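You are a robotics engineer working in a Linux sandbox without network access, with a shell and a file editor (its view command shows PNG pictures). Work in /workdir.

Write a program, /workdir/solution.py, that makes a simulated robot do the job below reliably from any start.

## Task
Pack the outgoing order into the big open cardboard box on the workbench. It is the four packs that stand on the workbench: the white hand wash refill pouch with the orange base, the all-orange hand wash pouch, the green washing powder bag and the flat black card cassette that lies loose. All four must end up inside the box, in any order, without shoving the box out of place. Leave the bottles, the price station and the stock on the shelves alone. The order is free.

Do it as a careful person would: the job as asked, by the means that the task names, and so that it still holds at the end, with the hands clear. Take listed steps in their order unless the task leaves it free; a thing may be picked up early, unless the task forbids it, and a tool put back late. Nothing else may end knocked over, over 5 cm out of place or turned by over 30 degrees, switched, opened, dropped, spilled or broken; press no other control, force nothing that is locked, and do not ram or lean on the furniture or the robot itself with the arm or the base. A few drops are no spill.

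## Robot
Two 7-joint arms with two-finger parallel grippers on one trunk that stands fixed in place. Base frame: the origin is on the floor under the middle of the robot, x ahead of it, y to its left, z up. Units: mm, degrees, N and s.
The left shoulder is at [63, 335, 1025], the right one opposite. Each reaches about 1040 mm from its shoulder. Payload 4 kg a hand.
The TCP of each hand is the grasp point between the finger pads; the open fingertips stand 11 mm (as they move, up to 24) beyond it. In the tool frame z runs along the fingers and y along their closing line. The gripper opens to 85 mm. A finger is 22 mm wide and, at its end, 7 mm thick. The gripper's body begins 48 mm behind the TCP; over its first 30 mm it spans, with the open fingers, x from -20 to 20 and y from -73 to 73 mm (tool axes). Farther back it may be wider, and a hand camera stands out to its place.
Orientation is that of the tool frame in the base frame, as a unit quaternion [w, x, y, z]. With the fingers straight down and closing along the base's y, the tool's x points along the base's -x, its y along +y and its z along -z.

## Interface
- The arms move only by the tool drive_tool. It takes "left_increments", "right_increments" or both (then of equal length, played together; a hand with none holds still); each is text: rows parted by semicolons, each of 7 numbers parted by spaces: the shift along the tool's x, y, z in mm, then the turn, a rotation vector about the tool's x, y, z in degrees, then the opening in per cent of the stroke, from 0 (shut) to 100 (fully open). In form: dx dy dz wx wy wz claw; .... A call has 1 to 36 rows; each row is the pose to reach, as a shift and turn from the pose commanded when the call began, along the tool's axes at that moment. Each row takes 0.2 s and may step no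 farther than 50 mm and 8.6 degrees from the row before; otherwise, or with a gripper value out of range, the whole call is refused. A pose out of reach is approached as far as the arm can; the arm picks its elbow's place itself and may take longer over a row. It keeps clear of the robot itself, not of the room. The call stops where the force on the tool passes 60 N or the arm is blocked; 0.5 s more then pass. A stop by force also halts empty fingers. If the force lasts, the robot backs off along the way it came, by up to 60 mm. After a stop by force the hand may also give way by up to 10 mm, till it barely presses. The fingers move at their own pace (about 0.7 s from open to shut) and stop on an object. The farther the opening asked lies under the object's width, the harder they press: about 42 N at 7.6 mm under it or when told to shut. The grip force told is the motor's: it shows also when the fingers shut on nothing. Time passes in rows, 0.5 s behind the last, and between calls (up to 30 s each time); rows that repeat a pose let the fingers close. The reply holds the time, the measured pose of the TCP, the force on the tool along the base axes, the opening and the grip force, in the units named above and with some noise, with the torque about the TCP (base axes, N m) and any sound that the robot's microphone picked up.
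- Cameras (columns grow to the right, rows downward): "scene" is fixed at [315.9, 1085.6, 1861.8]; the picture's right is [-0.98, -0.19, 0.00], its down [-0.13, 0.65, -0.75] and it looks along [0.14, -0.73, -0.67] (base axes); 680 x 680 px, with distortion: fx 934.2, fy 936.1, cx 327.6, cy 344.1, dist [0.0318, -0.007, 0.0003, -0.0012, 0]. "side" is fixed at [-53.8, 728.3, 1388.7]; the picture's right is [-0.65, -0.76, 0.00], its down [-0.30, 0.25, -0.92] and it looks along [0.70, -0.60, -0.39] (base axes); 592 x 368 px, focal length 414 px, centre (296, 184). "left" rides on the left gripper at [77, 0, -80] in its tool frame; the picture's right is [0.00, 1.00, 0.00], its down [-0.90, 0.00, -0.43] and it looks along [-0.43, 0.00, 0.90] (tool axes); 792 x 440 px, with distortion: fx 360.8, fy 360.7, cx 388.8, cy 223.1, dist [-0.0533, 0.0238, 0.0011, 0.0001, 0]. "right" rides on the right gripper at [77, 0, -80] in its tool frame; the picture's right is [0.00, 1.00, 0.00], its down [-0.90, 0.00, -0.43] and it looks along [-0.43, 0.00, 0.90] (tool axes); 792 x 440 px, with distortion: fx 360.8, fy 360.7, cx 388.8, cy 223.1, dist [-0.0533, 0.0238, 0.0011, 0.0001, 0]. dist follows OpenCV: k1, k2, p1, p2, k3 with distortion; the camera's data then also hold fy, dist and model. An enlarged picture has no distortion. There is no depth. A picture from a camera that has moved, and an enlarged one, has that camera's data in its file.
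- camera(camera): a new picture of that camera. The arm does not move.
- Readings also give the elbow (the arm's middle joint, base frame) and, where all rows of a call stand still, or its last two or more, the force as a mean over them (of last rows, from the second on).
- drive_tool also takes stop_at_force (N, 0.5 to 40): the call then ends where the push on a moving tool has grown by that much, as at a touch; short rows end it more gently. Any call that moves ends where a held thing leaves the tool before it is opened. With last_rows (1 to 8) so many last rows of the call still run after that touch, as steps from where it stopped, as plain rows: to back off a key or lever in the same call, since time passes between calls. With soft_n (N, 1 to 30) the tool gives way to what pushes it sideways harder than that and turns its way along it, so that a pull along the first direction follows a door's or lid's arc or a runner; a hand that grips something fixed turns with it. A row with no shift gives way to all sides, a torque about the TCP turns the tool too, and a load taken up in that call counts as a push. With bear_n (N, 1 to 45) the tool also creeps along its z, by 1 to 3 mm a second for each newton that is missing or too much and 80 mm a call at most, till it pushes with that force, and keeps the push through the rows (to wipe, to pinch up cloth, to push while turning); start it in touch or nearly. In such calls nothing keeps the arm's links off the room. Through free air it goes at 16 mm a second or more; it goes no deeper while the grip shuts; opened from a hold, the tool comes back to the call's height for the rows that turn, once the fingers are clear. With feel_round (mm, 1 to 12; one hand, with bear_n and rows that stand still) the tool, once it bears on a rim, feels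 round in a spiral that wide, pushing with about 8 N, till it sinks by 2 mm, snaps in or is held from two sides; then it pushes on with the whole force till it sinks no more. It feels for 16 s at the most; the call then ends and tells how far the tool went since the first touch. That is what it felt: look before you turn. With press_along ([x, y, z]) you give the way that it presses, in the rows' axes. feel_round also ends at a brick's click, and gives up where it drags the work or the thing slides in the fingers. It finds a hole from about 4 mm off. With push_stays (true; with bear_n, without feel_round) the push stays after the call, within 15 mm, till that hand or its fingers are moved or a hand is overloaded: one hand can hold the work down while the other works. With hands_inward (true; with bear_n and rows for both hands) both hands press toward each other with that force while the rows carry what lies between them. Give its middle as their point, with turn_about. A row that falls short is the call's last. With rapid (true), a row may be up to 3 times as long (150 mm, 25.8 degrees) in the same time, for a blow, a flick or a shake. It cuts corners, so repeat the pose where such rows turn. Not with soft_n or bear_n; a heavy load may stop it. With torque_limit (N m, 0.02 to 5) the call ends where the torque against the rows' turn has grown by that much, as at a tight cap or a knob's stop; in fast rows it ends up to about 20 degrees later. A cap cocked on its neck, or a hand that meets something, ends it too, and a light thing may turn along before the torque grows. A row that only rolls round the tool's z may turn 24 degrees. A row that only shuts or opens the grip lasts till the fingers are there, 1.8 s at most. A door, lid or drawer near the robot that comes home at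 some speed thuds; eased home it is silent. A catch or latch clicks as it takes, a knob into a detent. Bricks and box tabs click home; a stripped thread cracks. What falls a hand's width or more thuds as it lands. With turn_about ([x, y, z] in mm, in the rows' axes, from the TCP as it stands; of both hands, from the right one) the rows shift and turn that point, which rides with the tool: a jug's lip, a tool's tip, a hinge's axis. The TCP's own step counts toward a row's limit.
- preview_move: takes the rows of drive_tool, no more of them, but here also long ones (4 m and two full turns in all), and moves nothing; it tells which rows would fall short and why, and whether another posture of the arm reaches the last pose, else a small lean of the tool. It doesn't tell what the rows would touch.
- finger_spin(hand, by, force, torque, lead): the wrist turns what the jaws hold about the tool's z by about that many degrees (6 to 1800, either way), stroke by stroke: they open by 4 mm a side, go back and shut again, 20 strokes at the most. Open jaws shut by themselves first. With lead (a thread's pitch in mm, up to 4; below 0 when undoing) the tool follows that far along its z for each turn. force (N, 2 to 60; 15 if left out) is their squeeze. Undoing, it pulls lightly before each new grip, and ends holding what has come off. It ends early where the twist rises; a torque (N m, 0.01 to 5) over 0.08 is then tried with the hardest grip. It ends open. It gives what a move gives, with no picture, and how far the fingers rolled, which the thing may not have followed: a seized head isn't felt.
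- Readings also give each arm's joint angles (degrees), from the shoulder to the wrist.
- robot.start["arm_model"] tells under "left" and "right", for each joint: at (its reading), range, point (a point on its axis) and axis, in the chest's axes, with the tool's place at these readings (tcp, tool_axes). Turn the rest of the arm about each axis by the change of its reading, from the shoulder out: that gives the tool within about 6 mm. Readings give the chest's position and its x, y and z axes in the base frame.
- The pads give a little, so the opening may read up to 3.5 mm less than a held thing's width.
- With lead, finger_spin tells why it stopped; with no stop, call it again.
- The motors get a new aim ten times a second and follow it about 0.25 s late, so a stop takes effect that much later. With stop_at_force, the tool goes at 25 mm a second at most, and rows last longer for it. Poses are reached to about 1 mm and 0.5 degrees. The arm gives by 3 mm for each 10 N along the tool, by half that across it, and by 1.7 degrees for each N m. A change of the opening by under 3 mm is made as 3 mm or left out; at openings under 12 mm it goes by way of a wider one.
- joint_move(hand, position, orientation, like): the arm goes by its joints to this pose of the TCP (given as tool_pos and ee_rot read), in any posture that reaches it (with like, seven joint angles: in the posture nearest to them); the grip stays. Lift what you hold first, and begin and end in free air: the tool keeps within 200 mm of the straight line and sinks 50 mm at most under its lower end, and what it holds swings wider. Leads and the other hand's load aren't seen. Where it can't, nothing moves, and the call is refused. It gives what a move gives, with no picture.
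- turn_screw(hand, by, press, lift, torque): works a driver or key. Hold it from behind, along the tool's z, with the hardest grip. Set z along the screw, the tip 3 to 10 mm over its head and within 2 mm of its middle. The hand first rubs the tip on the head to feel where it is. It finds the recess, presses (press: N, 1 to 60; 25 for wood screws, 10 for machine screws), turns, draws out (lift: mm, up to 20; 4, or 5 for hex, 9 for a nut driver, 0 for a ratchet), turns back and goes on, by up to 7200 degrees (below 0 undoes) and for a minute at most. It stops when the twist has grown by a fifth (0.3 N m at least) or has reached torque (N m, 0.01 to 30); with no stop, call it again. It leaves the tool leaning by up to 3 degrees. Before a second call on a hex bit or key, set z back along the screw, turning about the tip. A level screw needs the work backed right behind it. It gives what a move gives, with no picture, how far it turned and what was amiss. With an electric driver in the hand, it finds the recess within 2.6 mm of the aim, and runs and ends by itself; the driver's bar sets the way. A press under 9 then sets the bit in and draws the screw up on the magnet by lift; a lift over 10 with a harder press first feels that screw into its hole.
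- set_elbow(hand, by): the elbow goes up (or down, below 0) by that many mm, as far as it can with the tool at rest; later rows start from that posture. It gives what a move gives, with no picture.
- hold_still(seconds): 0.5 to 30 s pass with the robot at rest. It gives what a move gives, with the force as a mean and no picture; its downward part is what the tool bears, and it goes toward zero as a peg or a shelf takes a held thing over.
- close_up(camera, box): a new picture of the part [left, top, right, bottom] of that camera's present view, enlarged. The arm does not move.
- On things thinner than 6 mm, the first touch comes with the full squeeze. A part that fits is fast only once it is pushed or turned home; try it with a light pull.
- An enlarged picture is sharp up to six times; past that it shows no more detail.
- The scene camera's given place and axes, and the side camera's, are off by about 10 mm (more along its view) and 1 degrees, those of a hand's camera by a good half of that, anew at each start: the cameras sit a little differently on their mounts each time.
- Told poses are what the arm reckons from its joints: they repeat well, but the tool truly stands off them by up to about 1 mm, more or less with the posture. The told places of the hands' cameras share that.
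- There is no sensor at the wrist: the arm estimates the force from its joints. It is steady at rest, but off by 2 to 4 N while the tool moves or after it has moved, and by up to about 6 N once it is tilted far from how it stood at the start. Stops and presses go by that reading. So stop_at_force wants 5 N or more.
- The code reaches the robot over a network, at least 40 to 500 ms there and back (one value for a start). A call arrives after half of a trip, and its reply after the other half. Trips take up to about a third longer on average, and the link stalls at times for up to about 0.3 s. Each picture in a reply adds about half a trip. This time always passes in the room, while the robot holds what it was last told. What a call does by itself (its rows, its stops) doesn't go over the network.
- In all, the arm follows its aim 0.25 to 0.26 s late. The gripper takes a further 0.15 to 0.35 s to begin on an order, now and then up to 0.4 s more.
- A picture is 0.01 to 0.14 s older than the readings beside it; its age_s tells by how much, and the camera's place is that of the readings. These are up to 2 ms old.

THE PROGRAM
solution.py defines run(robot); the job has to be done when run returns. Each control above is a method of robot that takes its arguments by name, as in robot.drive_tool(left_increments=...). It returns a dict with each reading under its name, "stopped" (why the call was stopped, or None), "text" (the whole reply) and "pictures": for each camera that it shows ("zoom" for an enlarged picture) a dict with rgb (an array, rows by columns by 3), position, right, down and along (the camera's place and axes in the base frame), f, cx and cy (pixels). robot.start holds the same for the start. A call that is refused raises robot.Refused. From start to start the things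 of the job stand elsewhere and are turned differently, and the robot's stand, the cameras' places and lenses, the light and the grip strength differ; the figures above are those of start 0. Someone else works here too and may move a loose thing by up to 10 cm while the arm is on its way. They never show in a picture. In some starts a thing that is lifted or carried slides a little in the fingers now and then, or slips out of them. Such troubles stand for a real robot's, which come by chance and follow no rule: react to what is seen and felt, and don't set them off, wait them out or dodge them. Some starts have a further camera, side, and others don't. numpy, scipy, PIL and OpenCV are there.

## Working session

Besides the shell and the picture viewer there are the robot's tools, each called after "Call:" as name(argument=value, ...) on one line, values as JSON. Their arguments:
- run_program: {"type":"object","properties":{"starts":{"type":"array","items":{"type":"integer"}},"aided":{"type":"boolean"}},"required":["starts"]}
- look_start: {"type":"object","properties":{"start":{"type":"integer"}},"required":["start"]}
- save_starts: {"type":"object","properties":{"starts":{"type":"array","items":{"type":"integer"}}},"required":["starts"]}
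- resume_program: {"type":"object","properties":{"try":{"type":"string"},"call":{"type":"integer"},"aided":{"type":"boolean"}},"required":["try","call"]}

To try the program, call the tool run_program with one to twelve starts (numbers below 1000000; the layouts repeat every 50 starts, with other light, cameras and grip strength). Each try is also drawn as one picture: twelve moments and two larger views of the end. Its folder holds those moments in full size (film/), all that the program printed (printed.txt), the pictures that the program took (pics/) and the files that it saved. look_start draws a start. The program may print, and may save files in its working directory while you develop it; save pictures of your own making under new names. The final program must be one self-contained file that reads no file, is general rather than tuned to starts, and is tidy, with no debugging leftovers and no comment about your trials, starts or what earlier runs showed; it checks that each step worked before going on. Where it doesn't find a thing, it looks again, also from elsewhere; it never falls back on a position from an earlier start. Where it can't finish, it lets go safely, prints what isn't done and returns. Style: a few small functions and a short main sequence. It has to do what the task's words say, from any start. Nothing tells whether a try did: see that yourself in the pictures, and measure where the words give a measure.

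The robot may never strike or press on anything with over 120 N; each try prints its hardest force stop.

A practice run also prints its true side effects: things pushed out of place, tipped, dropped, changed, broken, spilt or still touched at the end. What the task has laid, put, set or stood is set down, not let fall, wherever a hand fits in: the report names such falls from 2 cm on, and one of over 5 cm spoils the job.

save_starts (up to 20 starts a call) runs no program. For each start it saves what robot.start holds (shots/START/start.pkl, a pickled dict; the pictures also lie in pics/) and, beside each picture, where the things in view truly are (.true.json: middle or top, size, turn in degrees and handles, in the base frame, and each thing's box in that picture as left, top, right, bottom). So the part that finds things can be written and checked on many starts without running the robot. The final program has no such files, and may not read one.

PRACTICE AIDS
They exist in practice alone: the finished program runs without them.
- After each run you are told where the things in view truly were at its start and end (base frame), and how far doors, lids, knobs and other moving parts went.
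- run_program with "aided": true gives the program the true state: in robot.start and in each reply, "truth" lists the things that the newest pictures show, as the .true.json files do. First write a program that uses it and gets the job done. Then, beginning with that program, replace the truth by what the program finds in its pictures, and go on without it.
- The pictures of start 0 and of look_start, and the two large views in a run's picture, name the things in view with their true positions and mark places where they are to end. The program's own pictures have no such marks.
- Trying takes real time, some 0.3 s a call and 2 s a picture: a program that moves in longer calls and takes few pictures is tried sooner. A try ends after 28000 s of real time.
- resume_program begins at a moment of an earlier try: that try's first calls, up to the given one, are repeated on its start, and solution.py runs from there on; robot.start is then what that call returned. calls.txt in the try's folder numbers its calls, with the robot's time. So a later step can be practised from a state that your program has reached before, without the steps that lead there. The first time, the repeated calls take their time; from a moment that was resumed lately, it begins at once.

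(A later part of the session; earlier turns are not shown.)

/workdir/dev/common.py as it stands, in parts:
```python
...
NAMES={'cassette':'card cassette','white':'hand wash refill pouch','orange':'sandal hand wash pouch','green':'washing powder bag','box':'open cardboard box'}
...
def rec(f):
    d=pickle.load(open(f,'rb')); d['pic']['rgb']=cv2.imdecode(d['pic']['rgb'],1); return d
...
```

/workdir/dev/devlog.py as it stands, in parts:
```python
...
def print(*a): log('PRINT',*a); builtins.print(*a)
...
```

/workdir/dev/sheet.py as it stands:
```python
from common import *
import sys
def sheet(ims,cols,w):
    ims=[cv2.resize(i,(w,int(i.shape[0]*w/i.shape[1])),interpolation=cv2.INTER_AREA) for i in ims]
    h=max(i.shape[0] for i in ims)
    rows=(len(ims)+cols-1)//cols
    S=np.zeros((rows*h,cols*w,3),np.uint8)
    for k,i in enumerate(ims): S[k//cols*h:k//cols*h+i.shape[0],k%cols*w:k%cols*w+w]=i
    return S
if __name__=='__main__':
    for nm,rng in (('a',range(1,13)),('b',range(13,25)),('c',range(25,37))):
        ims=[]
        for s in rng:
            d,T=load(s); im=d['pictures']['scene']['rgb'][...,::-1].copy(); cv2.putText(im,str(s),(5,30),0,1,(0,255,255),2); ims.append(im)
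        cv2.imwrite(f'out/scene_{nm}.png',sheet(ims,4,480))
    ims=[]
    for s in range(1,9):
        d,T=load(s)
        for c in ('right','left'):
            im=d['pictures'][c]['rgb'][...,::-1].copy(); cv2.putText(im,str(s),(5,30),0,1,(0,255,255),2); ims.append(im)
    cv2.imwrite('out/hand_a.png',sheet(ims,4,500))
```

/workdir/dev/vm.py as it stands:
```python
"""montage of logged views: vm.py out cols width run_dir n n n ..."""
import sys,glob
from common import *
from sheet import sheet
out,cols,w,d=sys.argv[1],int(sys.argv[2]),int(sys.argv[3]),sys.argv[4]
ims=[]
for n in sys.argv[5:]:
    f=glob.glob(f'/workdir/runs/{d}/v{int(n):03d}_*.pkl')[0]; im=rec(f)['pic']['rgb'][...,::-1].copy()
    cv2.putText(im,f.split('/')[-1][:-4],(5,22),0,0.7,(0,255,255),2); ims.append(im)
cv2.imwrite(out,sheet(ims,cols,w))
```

Call:
run_program(starts=[88,74,65,72,58,89], aided=true)

```text
start 88: the program ran to its end; ended at 544 s after 174 calls; force stops 0; side effects: none; picture: runs/061_start88/film.png
truly, at the start (base frame, mm): card cassette middle [520.0, 496.0, 775.0], turned -5.0 degrees; open cardboard box middle [917.0, 77.0, 880.0], turned 75.0 degrees; sandal hand wash pouch middle [524.0, -343.0, 872.0], turned 30.0 degrees; washing powder bag middle [720.0, 556.0, 870.0], turned 97.0 degrees; hand wash refill pouch middle [726.0, -272.0, 872.0], turned -125.0 degrees
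truly, at the end (base frame, mm): card cassette middle [995.0, 115.0, 781.0], turned -13.0 degrees; open cardboard box middle [913.0, 73.0, 880.0], turned 77.0 degrees; sandal hand wash pouch middle [861.0, 48.0, 877.0]; washing powder bag middle [906.0, 199.0, 875.0]; hand wash refill pouch middle [876.0, -35.0, 877.0]
truly, parts that move: price station power key slides from 0 (shut) to 2 (open) mm: -0 at the start, -0 to -0 on the way, -0 at the end; price station lid turns from 0 (shut) to 92 (open) degrees: -0 at the start, -0 to -0 on the way, -0 at the end; price station print key slides from 0 (shut) to 2 (open) mm: -0 at the start, -0 to -0 on the way, -0 at the end

start 74: the program ran to its end; ended at 519 s after 194 calls; force stops 0; side effects: none; picture: runs/061_start74/film.png
truly, at the start (base frame, mm): card cassette middle [499.0, 223.0, 775.0], turned -75.0 degrees; open cardboard box middle [912.0, 29.0, 880.0], turned -157.0 degrees; sandal hand wash pouch middle [510.0, -260.0, 872.0], turned -179.0 degrees; washing powder bag middle [706.0, 439.0, 870.0], turned -42.0 degrees; hand wash refill pouch middle [596.0, -384.0, 872.0], turned 134.0 degrees
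truly, at the end (base frame, mm): card cassette middle [921.0, 68.0, 781.0], turned 3.0 degrees; open cardboard box middle [907.0, 31.0, 880.0], turned -157.0 degrees; sandal hand wash pouch middle [820.0, -7.0, 877.0]; washing powder bag middle [777.0, 66.0, 875.0]; hand wash refill pouch middle [876.0, -89.0, 877.0]
truly, parts that move: price station power key slides from 0 (shut) to 2 (open) mm: -0 at the start, -0 to -0 on the way, -0 at the end; left workbench drawer slides from 0 (shut) to 475 (open) mm: 0 at the start, 0 to 0 on the way, 0 at the end; middle workbench drawer slides from 0 (shut) to 475 (open) mm: 0 at the start, 0 to 0 on the way, 0 at the end; price station lid turns from 0 (shut) to 92 (open) degrees: -0 at the start, -0 to -0 on the way, -0 at the end; price station print key slides from 0 (shut) to 2 (open) mm: -0 at the start, -0 to -0 on the way, -0 at the end; right workbench drawer slides from 0 (shut) to 475 (open) mm: 0 at the start, 0 to 0 on the way, 0 at the end

start 65: the program ran to its end; ended at 394 s after 145 calls; force stops 0; side effects: none; picture: runs/061_start65/film.png
truly, at the start (base frame, mm): card cassette middle [495.0, 476.0, 775.0], turned -98.0 degrees; open cardboard box middle [888.0, 71.0, 880.0], turned -87.0 degrees; sandal hand wash pouch middle [519.0, -214.0, 872.0], turned -121.0 degrees; washing powder bag middle [814.0, 363.0, 870.0], turned -157.0 degrees; hand wash refill pouch middle [728.0, -349.0, 872.0], turned 94.0 degrees
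truly, at the end (base frame, mm): card cassette middle [895.0, 83.0, 781.0], turned 136.0 degrees; open cardboard box middle [887.0, 68.0, 880.0], turned -87.0 degrees; sandal hand wash pouch middle [877.0, -60.0, 877.0]; washing powder bag middle [856.0, 202.0, 875.0]; hand wash refill pouch middle [827.0, 2.0, 877.0]
truly, parts that move: price station power key slides from 0 (shut) to 2 (open) mm: -0 at the start, -0 to -0 on the way, -0 at the end; left workbench drawer slides from 0 (shut) to 475 (open) mm: 0 at the start, 0 to 0 on the way, 0 at the end; middle workbench drawer slides from 0 (shut) to 475 (open) mm: 0 at the start, 0 to 0 on the way, 0 at the end; price station lid turns from 0 (shut) to 92 (open) degrees: -0 at the start, -0 to -0 on the way, -0 at the end; price station print key slides from 0 (shut) to 2 (open) mm: -0 at the start, -0 to -0 on the way, -0 at the end; right workbench drawer slides from 0 (shut) to 475 (open) mm: 0 at the start, 0 to 0 on the way, 0 at the end

start 72: the program ran to its end; ended at 502 s after 179 calls; force stops 0; side effects: none; picture: runs/061_start72/film.png
truly, at the start (base frame, mm): card cassette middle [556.0, 370.0, 775.0], turned 96.0 degrees; open cardboard box middle [863.0, 28.0, 880.0], turned 29.0 degrees; sandal hand wash pouch middle [561.0, -553.0, 872.0], turned 69.0 degrees; washing powder bag middle [698.0, 508.0, 870.0], turned -37.0 degrees; hand wash refill pouch middle [707.0, -329.0, 872.0], turned 124.0 degrees
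truly, at the end (base frame, mm): card cassette middle [887.0, 62.0, 781.0], turned -172.0 degrees; open cardboard box middle [863.0, 28.0, 880.0], turned 29.0 degrees; sandal hand wash pouch middle [783.0, -88.0, 878.0]; washing powder bag middle [708.0, 24.0, 875.0]; hand wash refill pouch middle [884.0, -14.0, 877.0]
truly, parts that move: price station power key slides from 0 (shut) to 2 (open) mm: -0 at the start, -0 to -0 on the way, -0 at the end; left workbench drawer slides from 0 (shut) to 475 (open) mm: 0 at the start, 0 to 0 on the way, 0 at the end; middle workbench drawer slides from 0 (shut) to 475 (open) mm: 0 at the start, 0 to 0 on the way, 0 at the end; price station lid turns from 0 (shut) to 92 (open) degrees: -0 at the start, -0 to -0 on the way, -0 at the end; price station print key slides from 0 (shut) to 2 (open) mm: -0 at the start, -0 to -0 on the way, -0 at the end; right workbench drawer slides from 0 (shut) to 475 (open) mm: 0 at the start, 0 to 0 on the way, 0 at the end

start 58: the program ran to its end; ended at 401 s after 141 calls; force stops 0; side effects: none; picture: runs/061_start58/film.png
truly, at the start (base frame, mm): card cassette middle [442.0, 297.0, 775.0], turned 110.0 degrees; open cardboard box middle [869.0, 80.0, 880.0], turned -97.0 degrees; sandal hand wash pouch middle [482.0, -403.0, 872.0], turned 117.0 degrees; washing powder bag middle [646.0, 460.0, 870.0], turned -68.0 degrees; hand wash refill pouch middle [577.0, -217.0, 872.0], turned 58.0 degrees
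truly, at the end (base frame, mm): card cassette middle [898.0, 169.0, 781.0], turned 155.0 degrees; open cardboard box middle [869.0, 80.0, 880.0], turned -97.0 degrees; sandal hand wash pouch middle [865.0, -43.0, 877.0]; washing powder bag middle [834.0, 101.0, 875.0]; hand wash refill pouch middle [807.0, 6.0, 877.0]
truly, parts that move: price station power key slides from 0 (shut) to 2 (open) mm: -0 at the start, -0 to -0 on the way, -0 at the end; price station lid turns from 0 (shut) to 92 (open) degrees: -0 at the start, -0 to -0 on the way, -0 at the end; price station print key slides from 0 (shut) to 2 (open) mm: -0 at the start, -0 to -0 on the way, -0 at the end

start 89: the program ran to its end; ended at 396 s after 150 calls; force stops 0; side effects: none; picture: runs/061_start89/film.png
truly, at the start (base frame, mm): card cassette middle [509.0, 350.0, 775.0], turned -50.0 degrees; open cardboard box middle [786.0, 62.0, 880.0], turned -168.0 degrees; sandal hand wash pouch middle [610.0, -588.0, 872.0], turned 111.0 degrees; washing powder bag middle [844.0, 511.0, 870.0], turned 91.0 degrees; hand wash refill pouch middle [726.0, -305.0, 872.0], turned -149.0 degrees
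truly, at the end (base frame, mm): card cassette middle [855.0, 90.0, 781.0], turned -9.0 degrees; open cardboard box middle [786.0, 62.0, 880.0], turned -168.0 degrees; sandal hand wash pouch middle [702.0, -37.0, 878.0]; washing powder bag middle [674.0, 107.0, 875.0]; hand wash refill pouch middle [837.0, 4.0, 877.0]
truly, parts that move: price station power key slides from 0 (shut) to 2 (open) mm: -0 at the start, -0 to -0 on the way, -0 at the end; price station lid turns from 0 (shut) to 92 (open) degrees: -0 at the start, -0 to -0 on the way, -0 at the end; price station print key slides from 0 (shut) to 2 (open) mm: -0 at the start, -0 to -0 on the way, -0 at the end
```

```bash
cd /workdir/dev; python sm.py 061
```

```text
061_start58 T P9.3/29s C3.2 c3.5!v11[7.0, -1.0, 0.0] c2.1!v12[7.0, -1.0, 0.0] ✓ box1.3[0.0, -10.0, -0.0] P9.2/21s G2.0 g1.7 ✓ box1.3[0.0, -10.0, -0.0] P7.8/11s W1.5 w0.7!v22[-1.0, 6.0, -7.0] ✓ P8.4/4s O2.2 o0.9!v27[-9.0, -2.0, -2.0] ✓ sw34 c:2.2/7,2.3/6,2.7/1,2.5/2 g:0.9/1,1.1/2,1.1/2 w:0.8/7,0.8/5 o:1.1/2
061_start65 T P9.9/34s C3.0 c3.0 c2.2 ✓ P9.4/20s W1.2 w0.7 ✓ P8.9/13s G2.1 g1.5!v22[-6.0, 2.0, -0.0] ✓ P8.9/5s O1.8 o0.8 ✓ sw41 c:2.3/1,2.5/1,2.2/2,2.2/1 w:0.6/4,0.9/6,0.5/3 g:1.6/7,1.9/5 o:1.0/4
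061_start72 T P8.1/29s C3.6 c4.0 c3.5 STOP@carryt=100(slip) CARRY cassette✗ T P6.6/25s C3.6 c3.9 c3.1 ✓ P6.0/13s G2.6 g2.2 ✓ P5.3/6s W1.3 w1.0 ✓ O2.1 o0.9 ✓ sw35 c:3.1/0,3.1/1,3.3/1,3.2/1 g:0.9/3,1.1/4,1.0/4 w:0.7/4,0.8/2 o:0.7/3
061_start74 T P13.5/35s C3.8 c4.1 c3.3 STOP@carryt=94(slip) CARRY cassette✗ T P14.2/31s C4.0 c4.2 c3.3 ✓ P14.5/19s W1.7 w1.1 ✓ P14.2/13s O2.3 o0.7!v34[-4.0, 6.0, -9.0] ✓ P17.2/7s G2.7 g2.1!v39[-10.0, -3.0, 0.0] SNAG20 ✓ sw30 c:3.8/0,3.5/3,3.4/2,3.4/0 w:1.5/1,1.3/1,2.5/1 o:0.8/3,0.9/4 g:1.0/15
061_start88 T P30.8/48s W1.6 w1.2!v11[-7.0, 2.0, -3.0] STOP@carryt=95(slip) CARRY white✗ T P30.9/40s W1.8 w1.6!v22[-10.0, -0.0, nan] ✓ P29.7/20s C3.6 c3.3 c1.7 ✓ P29.1/14s O2.1 o1.0 ✓ P29.7/7s G2.2 g2.3!v38[-6.0, 3.0, -0.0] ✓ sw23 w:1.4/2,2.5/0,1.2/2,1.9/2 c:3.1/4,2.4/2,3.0/4 o:0.8/3,0.9/2 g:1.3/9
061_start89 T C3.2 c3.6 c2.7 ✓ G1.6 g2.3 ✓ W1.3 w0.5 ✓ box1.2[4.0, -8.0, -0.0] O2.1 o1.0 SNAG13 ✓ sw19 c:2.7/2,2.7/2,2.9/3,2.8/2 g:1.0/9,1.8/8,1.8/8 w:0.6/5,0.6/6 o:0.8/6
```

```bash
cd /workdir/runs; for f in */log.txt; do awk -v f=${f%/log.txt} '/^TAKE .* -> True/{n=$2} /STOP.*(held|left the)/{ if ($1=="carry"||$1=="lower"||$1=="lift") print f, n, $0}' $f; done | sed -E 's/ j=\[[^]]*\]//; s/err=\[[^]]*\]//; s/box=.*\]-?[0-9.]+//; s/ +/ /g' | cut -c1-200; ls | wc -l; ls -d */ | sed 's/_start.*//' | uniq -c | tr '\n' ' '
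```

```text
031_start4 white carry t=281 r [ 519.1 -494.3 1067.7 -82.3 21.9 1.7] F=[-3.5 0.6 1.5] w=0.0 sw=-0 STOP row 6 (right hand): the held thing left the tool; the comma
031_start8 green lower t=260 l [ 843.7 199.3 1231.3 20. 39.7 -20.3] F=[-0.5 -1.4 1.7] w=0.0 sw=-21 STOP row 1 (left hand): the held thing left the tool; the comman
045_start15 cassette carry t=93 l [ 677.9 310. 1057.7 -63.5 30.8 -0.3] [-35.1 -10.1 -2.6] F=[ 1.2 -2.6 -0.6] w=53.5 sw=1 STOP row 13 (left hand): the held thing left the tool; the comma
045_start15 cassette carry t=190 l [603.2 350. 847.4 -77.6 27.1 0.7] [ 0.4 -0.6 -2.6] F=[ 0. -0.6 0.6] w=59.7 sw=4 STOP row 5 (left hand): the held thing left the tool; the comman
045_start15 cassette carry t=291 l [619. 350. 897. -72.7 29.7 0.6] F=[ 1.6 -1.5 0.9] w=31.4 sw=2 STOP row 6 (left hand): the held thing left the tool; the comman
045_start15 green carry t=513 l [ 805.4 367.6 1053.4 22.9 28.6 -5. ] [-0.4 -5.2 1.7] F=[ 1.2 -0.6 -0.6] w=0.0 sw=1 STOP row 6 (left hand): the held thing left the tool; the comman
047_start22 cassette carry t=89 l [567.2 330.8 864.6 95.4 31.8 -0.1] F=[-0.9 -1. -1. ] w=39.5 sw=-0 uvz=[ 40 3 -90] STOP row 5 (left hand): the held thing left the tool; the comman
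053_start25 cassette carry t=94 l [477.9 473.6 903.1 91.8 21.3 -1.2] F=[-0.6 -2.2 -0.5] w=6.5 sw=-2 uvz=[ 7 -7 -128] STOP row 5 (left hand): the held thing left the tool; the comman
053_start32 cassette carry t=90 l [571.2 437.9 928. 12.9 11.2 0.1] F=[ 0.6 0.5 -0.3] w=3.2 sw=1 uvz=[ -3 -1 -153] STOP row 6 (left hand): the held thing left the tool; the comman
054_start32 cassette carry t=87 l [573.8 438.6 893.7 12.8 12.3 -0.3] F=[1.4 0.5 1. ] w=3.2 sw=1 uvz=[ 0 -7 -119] STOP row 6 (left hand): the held thing left the tool; the comman
054_start32 cassette carry t=186 l [574.3 431.4 907.7 20.4 12.3 0.2] F=[ 0.7 -0.2 1. ] w=37.9 sw=-0 uvz=[ -3 3 -133] STOP row 6 (left hand): the held thing left the tool; the comman
058_start30 cassette carry t=104 l [ 576.4 72.6 1058.3 56.6 36. 3.3] [ 64.3 -10. 6.5] F=[ 0.1 1.2 -1.1] w=14.3 sw=0 ext=19:19 uvz=[ 19 34 -283] STOP row 6 (left hand): the held thing left the tool; th
061_start72 cassette carry t=100 l [553.9 381.7 906.8 -83.8 31. 0.7] F=[ 0.1 2.8 -0.3] w=24.4 sw=2 ext=-0:-0 uvz=[ 0 2 -132] STOP row 6 (left hand): the held thing left the tool; the comman
061_start74 cassette carry t=94 l [496.9 231.1 928.8 -75.2 13.9 0.8] F=[-0.3 -2.1 -0.3] w=49.5 sw=2 ext=8:8 uvz=[ 8 -4 -154] STOP row 7 (left hand): the held thing left the tool; the comman
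061_start88 white carry t=95 r [ 710.9 -274.3 1052.1 52.6 34.8 -0.5] F=[-0.4 -1.3 -1.8] w=0.0 sw=-3 ext=-38:86 uvz=[ 24 5 -181] STOP row 5 (right hand): the held thing left the tool; the comma
189
      1 003       1 004       1 005       2 006      12 007       3 008       1 009       1 010      12 011       1 012       1 013       1 014       1 015       1 016       1 017       1 018       1 019      12 020       1 021      12 022       2 023       1 024      10 025       1 026       1 027       1 028       1 029       2 030       8 031       1 032       1 033       1 034       1 035       1 036       2 037       4 038       4 039       4 040       1 041       1 042       1 043       1 044       8 045       2 046       2 047       1 048       1 049       5 050       6 051       8 052      10 053       6 054       1 055       1 056       6 057       7 058       1 059       1 060       6 061 
```

```bash
cd /workdir/dev; ls -t; head -c 1500 x5.py; echo ------; head -c 1800 x6.py; for d in ../runs/0{4[0-9],5[0-6]}_*; do [ -s $d/printed.txt ] && echo $d $(head -c 100 $d/printed.txt | head -1); done
```

```text
p_geom.py
p_plan.py
bak2
t_j.py
judge.py
p_geom_old.py
p_plan_old.py
skew.py
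x8.py
sm.py
devlog.py
p_arm.py
p_main.py
out
t_prof.py
uv.py
x7.py
t_hov.py
ld.py
p_see.py
t_marg.py
t_gr.py
common.py
t_or.py
t_rev.py
rv.py
vm.py
sink.py
t_plan3.py
bak
t_cross.py
t_col2.py
cy2.py
x6.py
x5.py
x4.py
hold.py
t_plan2.py
x1.py
cy.py
x3.py
x2.py
xlib.py
sh.sh
t_ik.py
build.sh
old_plan.py
t_near.py
t_see.py
t_dbg.py
t_rim.py
t_col.py
v3.py
e8.py
e7.py
devhooks.py
e6.py
t_snag.py
summ.sh
e5.py
v2.py
t_plan.py
old_arm.py
old_geom.py
t_wall.py
t_cal.py
v1.py
e4.py
e3.py
lib0.py
e2.py
mont.py
e1.py
sheet.py
@guard
def run(robot):
    a=Arm(robot,'right'); a.gap=45
    def note(tag):
        see(a); robot.close_up(camera='right',box=[200,150,592,440]); p=a.pose; c=tr('orange')
        log(tag,p,'c',c[:3],tr('box'),a.read('width'),a.read('force'))
    note('open'); s=a.pose
    for k in (6,12,20,30): a.move(s+k*UP,step=6); note(k)
    a.grip(85); note('85')
------
def series(robot,NAME,HAND,TOP,MID,N,rng):
    a=Arm(robot,HAND); a.reply=robot.hold_still(seconds=.5)
    a.travel(np.array([500,450,1320,10,38,0.])*a.mirror); see(a)
    def C():
        for t in a.reply.get('truth') or []: TRUTH[t['name']]=t
        return tr(NAME)[:3]
    g=tr(NAME)[[0,1,3]]; home=g.copy(); pk=Thing(NAME,(160,78,220))
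    a.grip(0); log('STRENGTH',a.read('gripper_force')); a.grip(85)
    for cyc in range(N):
        tilt=rng.choice([10,22,35]); lean=rng.choice([0,20,35]); way=rng.choice(['up','axis']); gap=rng.choice([25,45]); c,n=heading(tilt); depth=min(47,52*c-20*n)
        out=bearing(HAND,g); az=out+wrap(g[2]-out,180)
        if cyc: az=g[2]
        G=np.r_[g[:2]+rng.uniform(-5,5)*heading(az)+rng.uniform(-3,3)*heading(az+90),TOP-depth,az,tilt,0]
        a.gap=60
        if cyc%5==0: a.travel(G+150*UP)
        a.move(G+85*UP,step=25); see(a); a.move(G,step=12)
        a.grip(0)
        D=G.copy(); D[3]=out-60*SIDE[HAND]; D[5]=lean*SIDE[HAND]; D[:2]=home[:2]-sway(pk,D)
        S=D+200*UP+[-40,0,0,0,rng.choice([0,6]),5*SIDE[HAND]]
        ok=a.move(G+50*UP,G+150*UP,S,step=25); ok=ok and a.move(S+[-30,0,0,20,0,0],S,step=15); over=a.load()
        ok=ok and a.move(D+55*UP,step=25); near=a.load()
        sink=a.pose[2]-G[2]-(C()[2]-MID); w=a.read('width')
        head=['CYC',NAME,tilt,lean,way,gap,'w',w,'sink',round(sink),'over',over,'near',near]
        if not ok or sink>55:
            log(*head,'LOST',a.reply['stopped']); a.gap=60; a.move(G+150*UP); see(a)
        else:
            a.move(D-8*UP,step=8,stop_at_force=6); head+=['land',round(C()[2]-MID),a.load(),'at',round(a.pose[2]-G[2])]
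            H=a.pose; a.grip(gap); head+=['open',a.load()]
            back=np.r_[-tool_axes(H)[2],0,0,0] if way=='axis' else UP
            tried=[]; heads=['dip../runs/041_start5 0 4 load 7.4 bag [766. 29. 879.] | r 4 load 7.8 bag [768. 28. 877.] | 1 1 load 2.4 bag [765. 28.
../runs/042_start5 regrip 2 load 5.9 bag [762. 32. 878.] | lean 4 load 5.5 bag [762. 29. 878.] | twist 4 load 7.0 bag
../runs/043_start4 regrip 40 load 1.1 bag [642. 60. 875.] |
../runs/044_start5 0 1.2 9 load 9.9 | 1 1.2 12 load 10.5 | 2 1.6 0 load 5.3 | 3 1.6 2 load 4.3 | 4 1.2 5 load 6.4 | 5 1
../runs/045_start15 Not done: the green pack is not in the box.
../runs/045_start18 Not done: the white pack is not in the box.
../runs/045_start35 Not done: the orange pack is not in the box.
../runs/047_start18 Not done: the white pack is not in the box.
../runs/053_start34 Not done: the green pack is not in the box.
../runs/055_start32 start [7.323e+02 5.700e+00 9.601e+02 8.700e+00 1.990e+01 7.000e-01] 4.8 [-0.7 -0.5 -3.4] {'name': 'h
../runs/056_start32 start 408.4 [ 734. -325. 940. -40. 17. 4.] 3.6 [-0.6 2.1 1.3] ([-5, 2, -68], [[56, 6, 43],
```

Call:
run_program(starts=[103,104,105,106,107,109,110], aided=true)

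```text
start 103: the program ran to its end; ended at 388 s after 142 calls; force stops 0; side effects: none; picture: runs/062_start103/film.png
truly, at the start (base frame, mm): card cassette middle [435.0, 428.0, 775.0], turned 97.0 degrees; open cardboard box middle [506.0, 86.0, 880.0], turned 80.0 degrees; sandal hand wash pouch middle [418.0, -382.0, 872.0], turned -173.0 degrees; washing powder bag middle [626.0, 483.0, 870.0], turned 80.0 degrees; hand wash refill pouch middle [724.0, -340.0, 872.0], turned 143.0 degrees
truly, at the end (base frame, mm): card cassette middle [551.0, 163.0, 781.0], turned 9.0 degrees; open cardboard box middle [506.0, 86.0, 880.0], turned 80.0 degrees; sandal hand wash pouch middle [412.0, -8.0, 878.0]; washing powder bag middle [429.0, 79.0, 875.0]; hand wash refill pouch middle [546.0, -22.0, 877.0]
truly, parts that move: price station power key slides from 0 (shut) to 2 (open) mm: -0 at the start, -0 to -0 on the way, -0 at the end; left workbench drawer slides from 0 (shut) to 475 (open) mm: 0 at the start, 0 to 0 on the way, 0 at the end; price station lid turns from 0 (shut) to 92 (open) degrees: -0 at the start, -0 to -0 on the way, -0 at the end; price station print key slides from 0 (shut) to 2 (open) mm: -0 at the start, -0 to -0 on the way, -0 at the end; right workbench drawer slides from 0 (shut) to 475 (open) mm: 0 at the start, 0 to 0 on the way, 0 at the end

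start 104: the program ran to its end; ended at 404 s after 162 calls; force stops 0; side effects: none; picture: runs/062_start104/film.png
truly, at the start (base frame, mm): card cassette middle [522.0, 434.0, 775.0], turned 174.0 degrees; open cardboard box middle [580.0, 140.0, 880.0], turned 179.0 degrees; sandal hand wash pouch middle [449.0, -298.0, 872.0], turned -117.0 degrees; washing powder bag middle [721.0, 436.0, 870.0], turned 180.0 degrees; hand wash refill pouch middle [522.0, -492.0, 872.0], turned -79.0 degrees
truly, at the end (base frame, mm): card cassette middle [664.0, 169.0, 781.0], turned 165.0 degrees; open cardboard box middle [580.0, 140.0, 880.0], turned 180.0 degrees; sandal hand wash pouch middle [467.0, 81.0, 878.0]; washing powder bag middle [476.0, 212.0, 875.0]; hand wash refill pouch middle [596.0, 67.0, 877.0]
truly, parts that move: price station power key slides from 0 (shut) to 2 (open) mm: -0 at the start, -0 to -0 on the way, -0 at the end; left workbench drawer slides from 0 (shut) to 475 (open) mm: 0 at the start, 0 to 0 on the way, 0 at the end; middle workbench drawer slides from 0 (shut) to 475 (open) mm: 0 at the start, 0 to 0 on the way, 0 at the end; price station lid turns from 0 (shut) to 92 (open) degrees: -0 at the start, -0 to -0 on the way, -0 at the end; price station print key slides from 0 (shut) to 2 (open) mm: -0 at the start, -0 to -0 on the way, -0 at the end; right workbench drawer slides from 0 (shut) to 475 (open) mm: 0 at the start, 0 to 0 on the way, 0 at the end

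start 105: the program ran to its end; ended at 379 s after 142 calls; force stops 0; side effects: none; picture: runs/062_start105/film.png
truly, at the start (base frame, mm): card cassette middle [446.0, 403.0, 775.0], turned 53.0 degrees; open cardboard box middle [810.0, 41.0, 880.0], turned 145.0 degrees; sandal hand wash pouch middle [481.0, -309.0, 872.0], turned 143.0 degrees; washing powder bag middle [620.0, 498.0, 870.0], turned 95.0 degrees; hand wash refill pouch middle [751.0, -395.0, 872.0], turned 75.0 degrees
truly, at the end (base frame, mm): card cassette middle [697.0, 51.0, 781.0], turned 7.0 degrees; open cardboard box middle [810.0, 41.0, 880.0], turned 145.0 degrees; sandal hand wash pouch middle [829.0, 66.0, 877.0]; washing powder bag middle [776.0, 156.0, 875.0]; hand wash refill pouch middle [801.0, -37.0, 877.0]
truly, parts that move: price station power key slides from 0 (shut) to 2 (open) mm: -0 at the start, -0 to -0 on the way, -0 at the end; price station lid turns from 0 (shut) to 92 (open) degrees: -0 at the start, -0 to -0 on the way, -0 at the end; price station print key slides from 0 (shut) to 2 (open) mm: -0 at the start, -0 to -0 on the way, -0 at the end

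start 106: the program ran to its end; ended at 338 s after 141 calls; force stops 0; side effects: none; picture: runs/062_start106/film.png
truly, at the start (base frame, mm): card cassette middle [456.0, 290.0, 775.0], turned -36.0 degrees; open cardboard box middle [785.0, 60.0, 880.0], turned -114.0 degrees; sandal hand wash pouch middle [426.0, -189.0, 872.0], turned 136.0 degrees; washing powder bag middle [669.0, 506.0, 870.0], turned 159.0 degrees; hand wash refill pouch middle [731.0, -352.0, 872.0], turned 57.0 degrees
truly, at the end (base frame, mm): card cassette middle [829.0, 132.0, 781.0], turned -17.0 degrees; open cardboard box middle [785.0, 60.0, 880.0], turned -114.0 degrees; sandal hand wash pouch middle [694.0, -9.0, 878.0]; washing powder bag middle [818.0, 44.0, 875.0]; hand wash refill pouch middle [814.0, -52.0, 877.0]
truly, parts that move: price station power key slides from 0 (shut) to 2 (open) mm: -0 at the start, -0 to -0 on the way, -0 at the end; price station lid turns from 0 (shut) to 92 (open) degrees: -0 at the start, -0 to -0 on the way, -0 at the end; price station print key slides from 0 (shut) to 2 (open) mm: -0 at the start, -0 to -0 on the way, -0 at the end

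start 107: the program ran to its end; ended at 373 s after 142 calls; force stops 0; side effects: none; picture: runs/062_start107/film.png
truly, at the start (base frame, mm): card cassette middle [458.0, 424.0, 775.0], turned -32.0 degrees; open cardboard box middle [692.0, 102.0, 880.0], turned 35.0 degrees; sandal hand wash pouch middle [434.0, -295.0, 872.0], turned 19.0 degrees; washing powder bag middle [742.0, 537.0, 870.0], turned 176.0 degrees; hand wash refill pouch middle [727.0, -307.0, 872.0], turned 87.0 degrees
truly, at the end (base frame, mm): card cassette middle [735.0, 171.0, 781.0], turned -8.0 degrees; open cardboard box middle [692.0, 102.0, 880.0], turned 35.0 degrees; sandal hand wash pouch middle [616.0, -16.0, 877.0]; washing powder bag middle [573.0, 93.0, 875.0]; hand wash refill pouch middle [718.0, 60.0, 877.0]
truly, parts that move: price station power key slides from 0 (shut) to 2 (open) mm: -0 at the start, -0 to -0 on the way, -0 at the end; price station lid turns from 0 (shut) to 92 (open) degrees: -0 at the start, -0 to -0 on the way, -0 at the end; price station print key slides from 0 (shut) to 2 (open) mm: -0 at the start, -0 to -0 on the way, -0 at the end

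start 109: the program ran to its end; ended at 397 s after 141 calls; force stops 0; side effects: none; picture: runs/062_start109/film.png
truly, at the start (base frame, mm): card cassette middle [444.0, 230.0, 775.0], turned 91.0 degrees; open cardboard box middle [841.0, 26.0, 880.0], turned -163.0 degrees; sandal hand wash pouch middle [549.0, -535.0, 872.0], turned 150.0 degrees; washing powder bag middle [733.0, 340.0, 870.0], turned 170.0 degrees; hand wash refill pouch middle [693.0, -318.0, 872.0], turned -70.0 degrees
truly, at the end (base frame, mm): card cassette middle [909.0, 34.0, 781.0], turned 170.0 degrees; open cardboard box middle [841.0, 26.0, 880.0], turned -163.0 degrees; sandal hand wash pouch middle [756.0, -80.0, 878.0]; washing powder bag middle [805.0, -22.0, 875.0]; hand wash refill pouch middle [749.0, 71.0, 877.0]
truly, parts that move: price station power key slides from 0 (shut) to 2 (open) mm: -0 at the start, -0 to -0 on the way, -0 at the end; middle workbench drawer slides from 0 (shut) to 475 (open) mm: 0 at the start, 0 to 0 on the way, 0 at the end; price station lid turns from 0 (shut) to 92 (open) degrees: -0 at the start, -0 to -0 on the way, -0 at the end; price station print key slides from 0 (shut) to 2 (open) mm: -0 at the start, -0 to -0 on the way, -0 at the end; right workbench drawer slides from 0 (shut) to 475 (open) mm: 0 at the start, 0 to 0 on the way, 0 at the end

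start 110: the program ran to its end; ended at 368 s after 142 calls; force stops 0; side effects: none; picture: runs/062_start110/film.png
truly, at the start (base frame, mm): card cassette middle [548.0, 404.0, 775.0], turned 56.0 degrees; open cardboard box middle [637.0, -50.0, 880.0], turned 47.0 degrees; sandal hand wash pouch middle [519.0, -548.0, 872.0], turned 53.0 degrees; washing powder bag middle [849.0, 420.0, 870.0], turned -89.0 degrees; hand wash refill pouch middle [820.0, -414.0, 872.0], turned 103.0 degrees
truly, at the end (base frame, mm): card cassette middle [715.0, -12.0, 781.0], turned -20.0 degrees; open cardboard box middle [637.0, -50.0, 880.0], turned 47.0 degrees; sandal hand wash pouch middle [641.0, -175.0, 864.0]; washing powder bag middle [614.0, -66.0, 833.0]; hand wash refill pouch middle [632.0, 82.0, 877.0]
truly, parts that move: left workbench drawer slides from 0 (shut) to 475 (open) mm: 0 at the start, 0 to 0 on the way, 0 at the end; middle workbench drawer slides from 0 (shut) to 475 (open) mm: 0 at the start, 0 to 0 on the way, 0 at the end; price station power key slides from 0 (shut) to 2 (open) mm: -0 at the start, -0 to -0 on the way, -0 at the end; price station lid turns from 0 (shut) to 92 (open) degrees: -0 at the start, -0 to -0 on the way, -0 at the end; price station print key slides from 0 (shut) to 2 (open) mm: -0 at the start, -0 to -0 on the way, -0 at the end; right workbench drawer slides from 0 (shut) to 475 (open) mm: 0 at the start, 0 to 0 on the way, 0 at the end
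```

```bash
cd /workdir/dev; python sm.py 062
```

```text
062_start103 T C3.9 c4.0 c3.1 ✓ G2.9 g2.5 ✓ W1.7 w1.1 ✓ O2.1 o1.1 ✓ sw15 c:3.6/1,3.2/1,3.5/2,3.5/2 g:0.9/3,0.9/4,1.0/3 w:1.4/2,1.3/3 o:1.2/2
062_start104 T C3.4 c3.4 c0.2!v12[56.0, 32.0, 8.0] TAKE cassette✗ C3.5 TAKE cassette✗ C3.4 c2.9 c2.0 ✓ G1.7 g1.6 ✓ W1.6 w1.3!v28[6.0, -3.0, -3.0] ✓ O2.2 o2.0 ✓ sw18 c:3.0/2,3.1/2,3.6/1,3.7/1 g:1.0/10,1.2/10,1.3/10 w:0.6/9,0.6/5 o:1.0/4
062_start105 T P4.1/10s C3.6 c3.4 c2.2 ✓ G2.8 g2.2 ✓ W1.5 w0.7!v22[-6.0, -5.0, -3.0] ✓ O2.3 o0.9 ✓ sw22 c:2.1/1,2.0/0,2.3/2,2.1/2 g:2.0/5,2.6/2,2.6/3 w:1.1/5,1.1/4 o:0.9/2
062_start106 T C3.3 c3.5 c2.4 ✓ G2.6 g1.5 ✓ W1.4 w1.3 ✓ O2.3 o1.6 ✓ sw18 c:3.0/2,2.9/2,3.3/1,3.3/2 g:1.3/1,1.5/4,1.5/3 w:1.3/9,1.1/5 o:1.1/19
062_start107 T C4.0 c4.1 c3.1 ✓ G2.5 g2.2 ✓ W1.5 w0.7!v22[6.0, 3.0, -4.0] ✓ O2.3 o1.1 ✓ sw14 c:3.8/1,3.7/1,3.4/1,3.5/1 g:1.4/3,1.4/2,1.6/2 w:0.9/4,0.9/4 o:0.9/6
062_start109 T P5.2/17s C3.0 c3.5 c2.9 ✓ P6.1/14s G1.9 g1.1 ✓ P4.5/4s W1.4 w0.9!v22[-8.0, -4.0, -1.0] ✓ P5.8/5s O2.7 o1.0!v27[-7.0, -1.0, -2.0] ✓ sw31 c:2.6/2,2.7/1,3.5/1,3.5/2 g:1.4/5,1.6/5,1.5/4 w:0.4/14,0.4/19 o:0.9/2
062_start110 T C3.5 c3.8 c2.7 ✓ G1.8 g2.6 ✓ P4.5/3s W1.1 w0.9 ✓ O2.5 o1.0 ✓ sw38 c:3.1/1,3.1/2,3.5/2,2.9/2 g:0.9/12,0.7/14,0.9/53 w:0.5/13,0.5/10 o:1.0/41
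```

```bash
cd /workdir/dev; n=$(grep -n 'TAKE orange -> True' ../runs/062_start110/log.txt | cut -d: -f1); sed -n "$((n-2)),$((n+9))p" ../runs/062_start110/log.txt | sed -E 's/ j=\[[^]]*\]//; s/box=.*\]-?[0-9.]+//' | cut -c1-200; grep -E 'IN n|^WAY' ../runs/062_start110/log.txt | cut -c1-150; python vm.py /tmp/a.png 3 520 062_start110 18 19 23 24 28 29
```

```text
    take t=317 r [ 518.6 -547.   937.4   51.5   12.5   -0.5] err=[ 0.1 -0.1 -0.9] F=[-2.  -1.9  0.9] w=1.6 sw=-3 
WAY [ 518 -547  938   52   12    0] [ 614 -133 1209   16   13    0] [ 618 -132  943   16   12    0] [ 618 -132  943   16   12    0] gf 24.2
TAKE orange -> True
    carry t=320 r [ 516.7 -545.6 1209.3   51.8   12.5   -0.8] err=[0.3 0.2 0.7] F=[-0.4 -1.4 -8.7] w=1.6 sw=-4 ext=-66:65 uvz=[  1   1 -67]  
    carry t=324 r [ 613.6 -132.8 1207.4   16.    12.7   -0.3] err=[ 0.1  0.2 -1.3] F=[-0.7 -3.  -8.2] w=1.6 sw=-2 ext=-67:64 uvz=[  3   1 -67]  
    lower t=334 r [ 617.8 -131.8  983.7   15.6   12.3    0.2] err=[ 0.3 -0.3  0.2] F=[-0.6 -0.8 -6.5] w=1.6 sw=-0 ext=-63:66 uvz=[  3   2 -71]  
    lower t=337 r [ 617.8 -131.4  947.2   15.6   12.4    0.2] err=[ 0.3  0.1 11.7] F=[-1.4 -0.8 -3.6] w=1.6 sw=-0 ext=-63:65 uvz=[  2   2 -69]  STOP row 9 (right hand): the force on the tool changed b
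    lower t=338 r [ 617.7 -131.5  945.6   16.1   12.7   -0.1] err=[ 0.2  0.  10.1] F=[-1.7 -0.3 -2. ] w=1.6 sw=-0 ext=-64:63 uvz=[  1   2 -69]  STOP row 4 (right hand): the force on the tool changed b
    let_go t=340 r [ 617.8 -132.   945.5   16.1   12.9   -0.1] err=[ 0.1 -0.5 -0.1] F=[-2.1 -0.9 -1.6] w=54.9 sw=-0 ext=-66:68 uvz=[  1   8 -68]  
    let_go t=342 r [ 616.9 -131.1  957.7   16.    11.8   -0.2] err=[-0.7  0.4 -2.9] F=[-1.9 -1.8 -1.7] w=54.9 sw=-0 ext=-68:65 uvz=[ -1  11 -80]  
    let_go t=344 r [ 618.1 -131.3  975.8   15.6   12.3    0.1] err=[0.6 0.2 0.2] F=[-1.9 -1.2  0.1] w=54.9 sw=-0 ext=-71:62 uvz=[ -4  14 -98]  
    let_go t=347 r [ 616.7 -131.5  990.9   15.6   13.    -0.2] err=[-0.7  0.1  0.3] F=[-1.9 -3.  -1.3] w=54.9 sw=-0 ext=-59:73 uvz=[   4  -11 -115]  
WAY [550 403 784  55  17   0] [ 711  -10 1055  -20   18    0] [715 -12 789 -20  17   0] [715 -12 789 -20  17   0] gf 42.9
  loc v14 cassette IN n=2 [715.8 -13.2 -19.9] s=3.15 was [714.5 -12.1 -20. ] err [ 1.2 -0.8  0.1] z781
WAY [836 421 933  91   9 -22] [ 570  -11 1207   80    4  -18] [593 -22 940  80  11  -2] [593 -22 940  80  11  -2] gf 33.6
  loc v19 green IN n=2 [543.2   2.1  78.7] s=0.90 was [594.5 -19.3  79.6] err [-3.2 11.4  nan] z875
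  loc v19 cassette IN n=2 [716.3 -13.1 -19.7] s=3.10 was [715.8 -13.2 -19.9] err [ 1.6 -0.6  0.3] z781
WAY [ 813 -410  947  -79   26   14] [ 628   55 1222   65   34    6] [630  56 957  65  35   5] [630  56 957  65  35   5] gf 40.0
  loc v24 white IN n=2 [644.1  90.6  70.6] s=0.52 was [632.3  68.3  65.2] err [12.7 -4.1  nan] z877
  loc v24 green IN n=2 [579.7  -9.7  61.8] s=0.67 was [543.2   2.1  78.7] err [  2.3 -14.3   nan] z877
  loc v24 cassette IN n=2 [713.7 -10.  -20.2] s=3.53 was [716.3 -13.1 -19.7] err [-1.9  1.4 -0.2] z781
WAY [ 518 -547  938   52   12    0] [ 614 -133 1209   16   13    0] [ 618 -132  943   16   12    0] [ 618 -132  943   16   12    0] gf 24.2
  loc v29 orange IN n=2 [ 642.9 -215.6   43.7] s=0.96 was [ 617.5 -131.5   15.8] err [-26.7 -30.7   nan] z864
  loc v29 white IN n=2 [632.9  91.6  73.7] s=0.54 was [632.3  68.3  65.2] err [9.5 1.8 nan] z877
  loc v29 green IN n=2 [ 589.7 -112.7   99.9] s=0.86 was [579.7  -9.7  61.8] err [-41.8  32.    nan] z833
  loc v29 cassette IN n=2 [714.3  -9.8 -20.5] s=2.94 was [713.7 -10.  -20.2] err [-1.4  1.8 -0.5] z781
```

View /tmp/a.png

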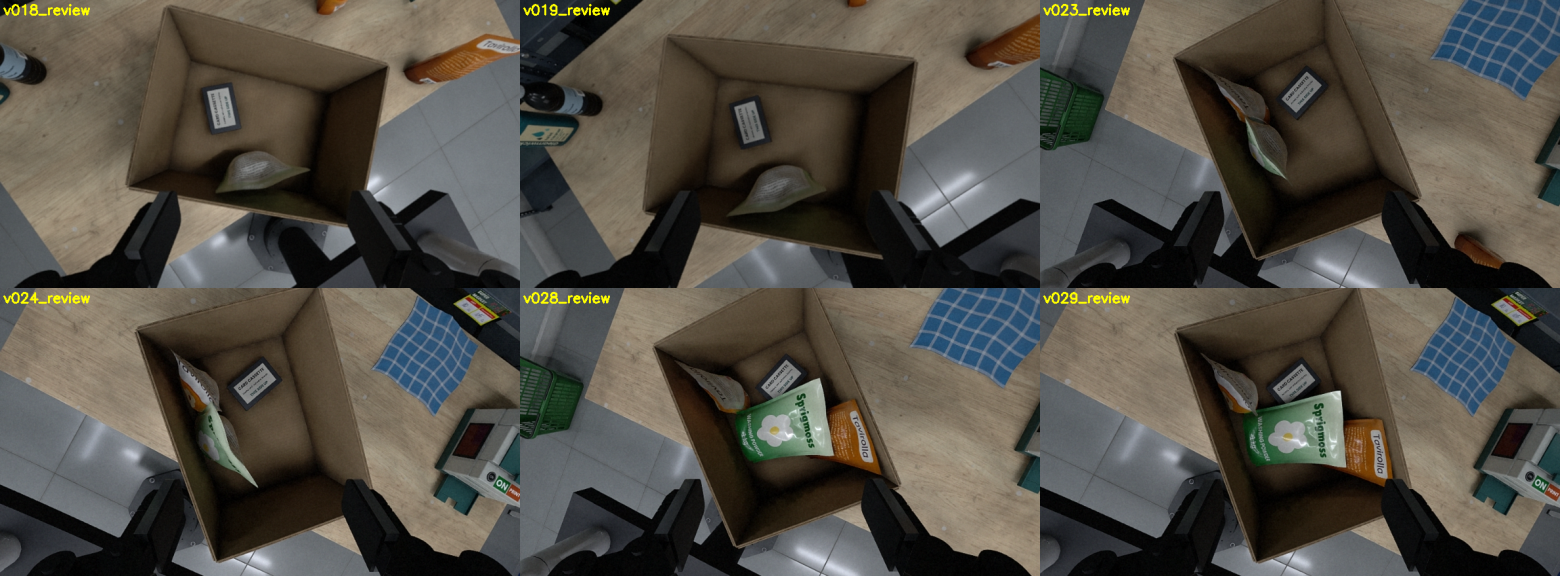

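```bash
cd /workdir/dev; for w in green white; do n=$(grep -n "TAKE $w -> True" ../runs/062_start110/log.txt | cut -d: -f1); sed -n "$((n-2)),$((n+12))p" ../runs/062_start110/log.txt | sed -E 's/ j=\[[^]]*\]//; s/box=.*\]-?[0-9.]+//; s/ +/ /g' | cut -c1-160; done; python - <<'E'
from common import *
for n in (18,20,23,25,26,27,28):
    d=rec(glob.glob(f'/workdir/runs/062_start110/v{n:03d}_*.pkl')[0]); print(n,d['truth'][NAMES['green']])
E
```

```text
 take t=158 l [835.1 420.8 931.2 90.8 8.4 -21.8] err=[-0.3 -0.1 -1.3] F=[-0.8 -0.7 -1.2] w=7.5 sw=-0 
WAY [836 421 933 91 9 -22] [ 570 -11 1207 80 4 -18] [593 -22 940 80 11 -2] [593 -22 940 80 11 -2] gf 33.6
TAKE green -> True
 carry t=162 l [ 777.3 416.4 1204.9 90.4 9.6 -30. ] err=[-1.7 0.9 1.2] F=[ 1. -1.6 -11.4] w=6.4 sw=1 ext=-81:70 uvz=[ -1 -13 -69] 
 carry t=167 l [ 568.3 -11.2 1206.5 79.6 3.9 -19.1] err=[-1.8 -0.2 -0.6] F=[ 0.7 0.2 -10.7] w=6.0 sw=3 ext=-81:71 uvz=[ -4 -8 -72] 
 lower t=170 l [593.2 -21.6 980.7 79.5 11.1 -1.8] err=[0.1 0.2 0.3] F=[ -0.1 0.7 -10.2] w=6.0 sw=2 ext=-82:77 uvz=[ 2 4 -72] 
 lower t=173 l [593.2 -21.8 949.6 79.5 11.4 -1.4] err=[ 0.1 0. 17.2] F=[ 0.1 -0.6 -5.4] w=6.0 sw=3 ext=-81:76 uvz=[ 2 5 -72] STOP row 8 (left hand): the force o
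 let_go t=176 l [592.8 -22.5 949.2 79.5 11.6 -1.6] err=[-0.4 -0.7 -0.4] F=[-0.2 0.7 1.3] w=55.2 sw=3 ext=-76:79 uvz=[ 7 19 -74] 
 let_go t=177 l [593.6 -21.4 962.4 79.4 11. -1.3] err=[ 0.4 0.4 -2.2] F=[ 0. 0.7 -0.8] w=55.2 sw=3 ext=-73:82 uvz=[ 8 20 -87] 
 let_go t=180 l [592.8 -21.6 980.5 79.9 11.3 -1.5] err=[-0.3 0.2 0.9] F=[-0.3 0.8 -0.5] w=55.2 sw=4 ext=-72:84 uvz=[ 10 25 -106] 
 let_go t=182 l [591.6 -21.2 993.9 79.8 11. -2.8] err=[-0.1 -0. -0.7] F=[-1.3 1.8 -0.4] w=55.2 sw=3 ext=-69:88 uvz=[ 13 27 -119] 
 let_go t=185 l [ 591. -20.5 1009.6 79.9 10.5 -4. ] err=[ 0.9 -0.1 0. ] F=[-0.1 1.4 -1. ] w=54.9 sw=4 ext=-63:94 uvz=[ 16 39 -136] 
 let_go t=188 l [ 587.9 -20.1 1024.3 79.5 9.8 -5.1] err=[-0.7 -0.4 -0.3] F=[-0.1 -0.1 -1.9] w=54.9 sw=3 ext=-63:95 uvz=[ 17 37 -149] 
 let_go t=192 l [ 570. -10.2 1207.2 79.7 3.7 -18.6] err=[-0.1 0.8 0.1] F=[ 1.1 -0.3 -0.7] w=54.9 sw=2 ext=-69:88 uvz=[ 10 17 -332] 
LET_GO green -> True
 take t=242 r [ 813. -410.2 946. -78.5 25.6 13.9] err=[ 0.1 -0.4 -0.2] F=[-0.8 -2.4 -0.5] w=2.3 sw=0 
WAY [ 813 -410 947 -79 26 14] [ 628 55 1222 65 34 6] [630 56 957 65 35 5] [630 56 957 65 35 5] gf 40.0
TAKE white -> True
 carry t=245 r [ 784.3 -411.9 1219.8 -78.3 30. 29.6] err=[-1. -1.8 0.2] F=[-1.9 0.8 -9. ] w=2.0 sw=1 ext=-56:65 uvz=[ 7 22 -79] 
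 carry t=252 r [ 629.3 54.8 1222.4 65. 34.6 5.6] err=[1.5 0.3 0.8] F=[-1.4 -1.6 -6.7] w=1.6 sw=-38 ext=-59:76 uvz=[ 13 2 -86] 
 lower t=255 r [630.2 55.8 996.9 65.2 35.4 4.6] err=[ 0.4 -0.5 -0.1] F=[-0.5 -2.2 -6.6] w=1.6 sw=-33 ext=-59:80 uvz=[ 16 3 -90] 
 lower t=258 r [629.8 56.4 967.5 65.2 35.8 4.6] err=[ 0. 0.1 18.5] F=[-1.7 -1.9 -1.7] w=1.6 sw=-33 ext=-56:75 uvz=[ 14 3 -88] STOP row 7 (right hand): the force
 let_go t=259 r [629.7 56.6 966.4 65.1 35.7 4.9] err=[-0.1 0.2 -1.1] F=[-3. -1.4 -2.3] w=55.2 sw=-34 ext=-57:73 uvz=[ 12 -10 -86] 
 let_go t=262 r [629.7 55.5 981.8 65.2 35.4 4.9] err=[-0.1 -0.8 -0.7] F=[-1. -2.4 0.8] w=55.2 sw=-33 ext=-44:80 uvz=[ 19 2 -105] 
 let_go t=264 r [629.6 56.6 997. 65.2 35.4 4.9] err=[-0.2 0.3 -0.5] F=[-1.1 -2.7 0.7] w=55.2 sw=-33 ext=-40:83 uvz=[ 22 6 -120] 
 let_go t=267 r [ 630.3 56.8 1013.1 65.2 35.4 4.9] err=[0.7 0.6 0.6] F=[-1.1 -2.7 -0.9] w=55.2 sw=-33 ext=-39:84 uvz=[ 22 5 -136] 
 let_go t=270 r [ 629.5 56.2 1027.8 65.2 35.3 4.8] err=[-0. 0.1 0.3] F=[-1.3 -3.1 -0.5] w=55.2 sw=-33 ext=-37:86 uvz=[ 24 4 -151] 
 let_go t=272 r [ 629.4 55.8 1042.8 65.2 35.4 4.9] err=[ 0. -0.1 0.3] F=[-1.6 -1.3 0.2] w=55.2 sw=-33 ext=-36:86 uvz=[ 25 4 -166] 
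 let_go t=276 r [ 628.5 55.5 1221.4 65. 34.2 5.7] err=[ 0.7 1. -0.2] F=[-0.4 -2.5 0.2] w=55.2 sw=-38 ext=-36:87 uvz=[ 25 4 -344] 
LET_GO white -> True
18 {'name': 'washing powder bag', 'centre': [555.0, 3.0, 875.0], 'corners': [[581.0, 76.0, 969.0], [578.0, 78.0, 969.0], [526.0, -72.0, 983.0], [530.0, -73.0, 969.0]], 'top_z': 984.0}
20 {'name': 'washing powder bag', 'centre': [555.0, 3.0, 875.0], 'corners': [[581.0, 76.0, 969.0], [578.0, 78.0, 969.0], [526.0, -72.0, 983.0], [530.0, -73.0, 969.0]], 'top_z': 984.0}
23 {'name': 'washing powder bag', 'centre': [566.0, -5.0, 877.0], 'corners': [[625.0, 38.0, 989.0], [587.0, 73.0, 776.0], [503.0, -17.0, 772.0], [539.0, -93.0, 975.0]], 'top_z': 990.0}
25 {'name': 'washing powder bag', 'centre': [566.0, -5.0, 877.0], 'corners': [[625.0, 38.0, 989.0], [587.0, 73.0, 776.0], [503.0, -17.0, 772.0], [539.0, -93.0, 975.0]], 'top_z': 990.0}
26 {'name': 'washing powder bag', 'centre': [566.0, -5.0, 877.0], 'corners': [[625.0, 38.0, 989.0], [587.0, 73.0, 776.0], [503.0, -17.0, 772.0], [539.0, -93.0, 975.0]], 'top_z': 990.0}
27 {'name': 'washing powder bag', 'centre': [566.0, -5.0, 877.0], 'corners': [[625.0, 38.0, 989.0], [587.0, 73.0, 776.0], [503.0, -17.0, 772.0], [539.0, -93.0, 975.0]], 'top_z': 990.0}
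28 {'name': 'washing powder bag', 'centre': [614.0, -66.0, 833.0], 'corners': [[737.0, -98.0, 879.0], [600.0, 57.0, 808.0], [500.0, -29.0, 788.0], [606.0, -186.0, 889.0]], 'top_z': 891.0}
```

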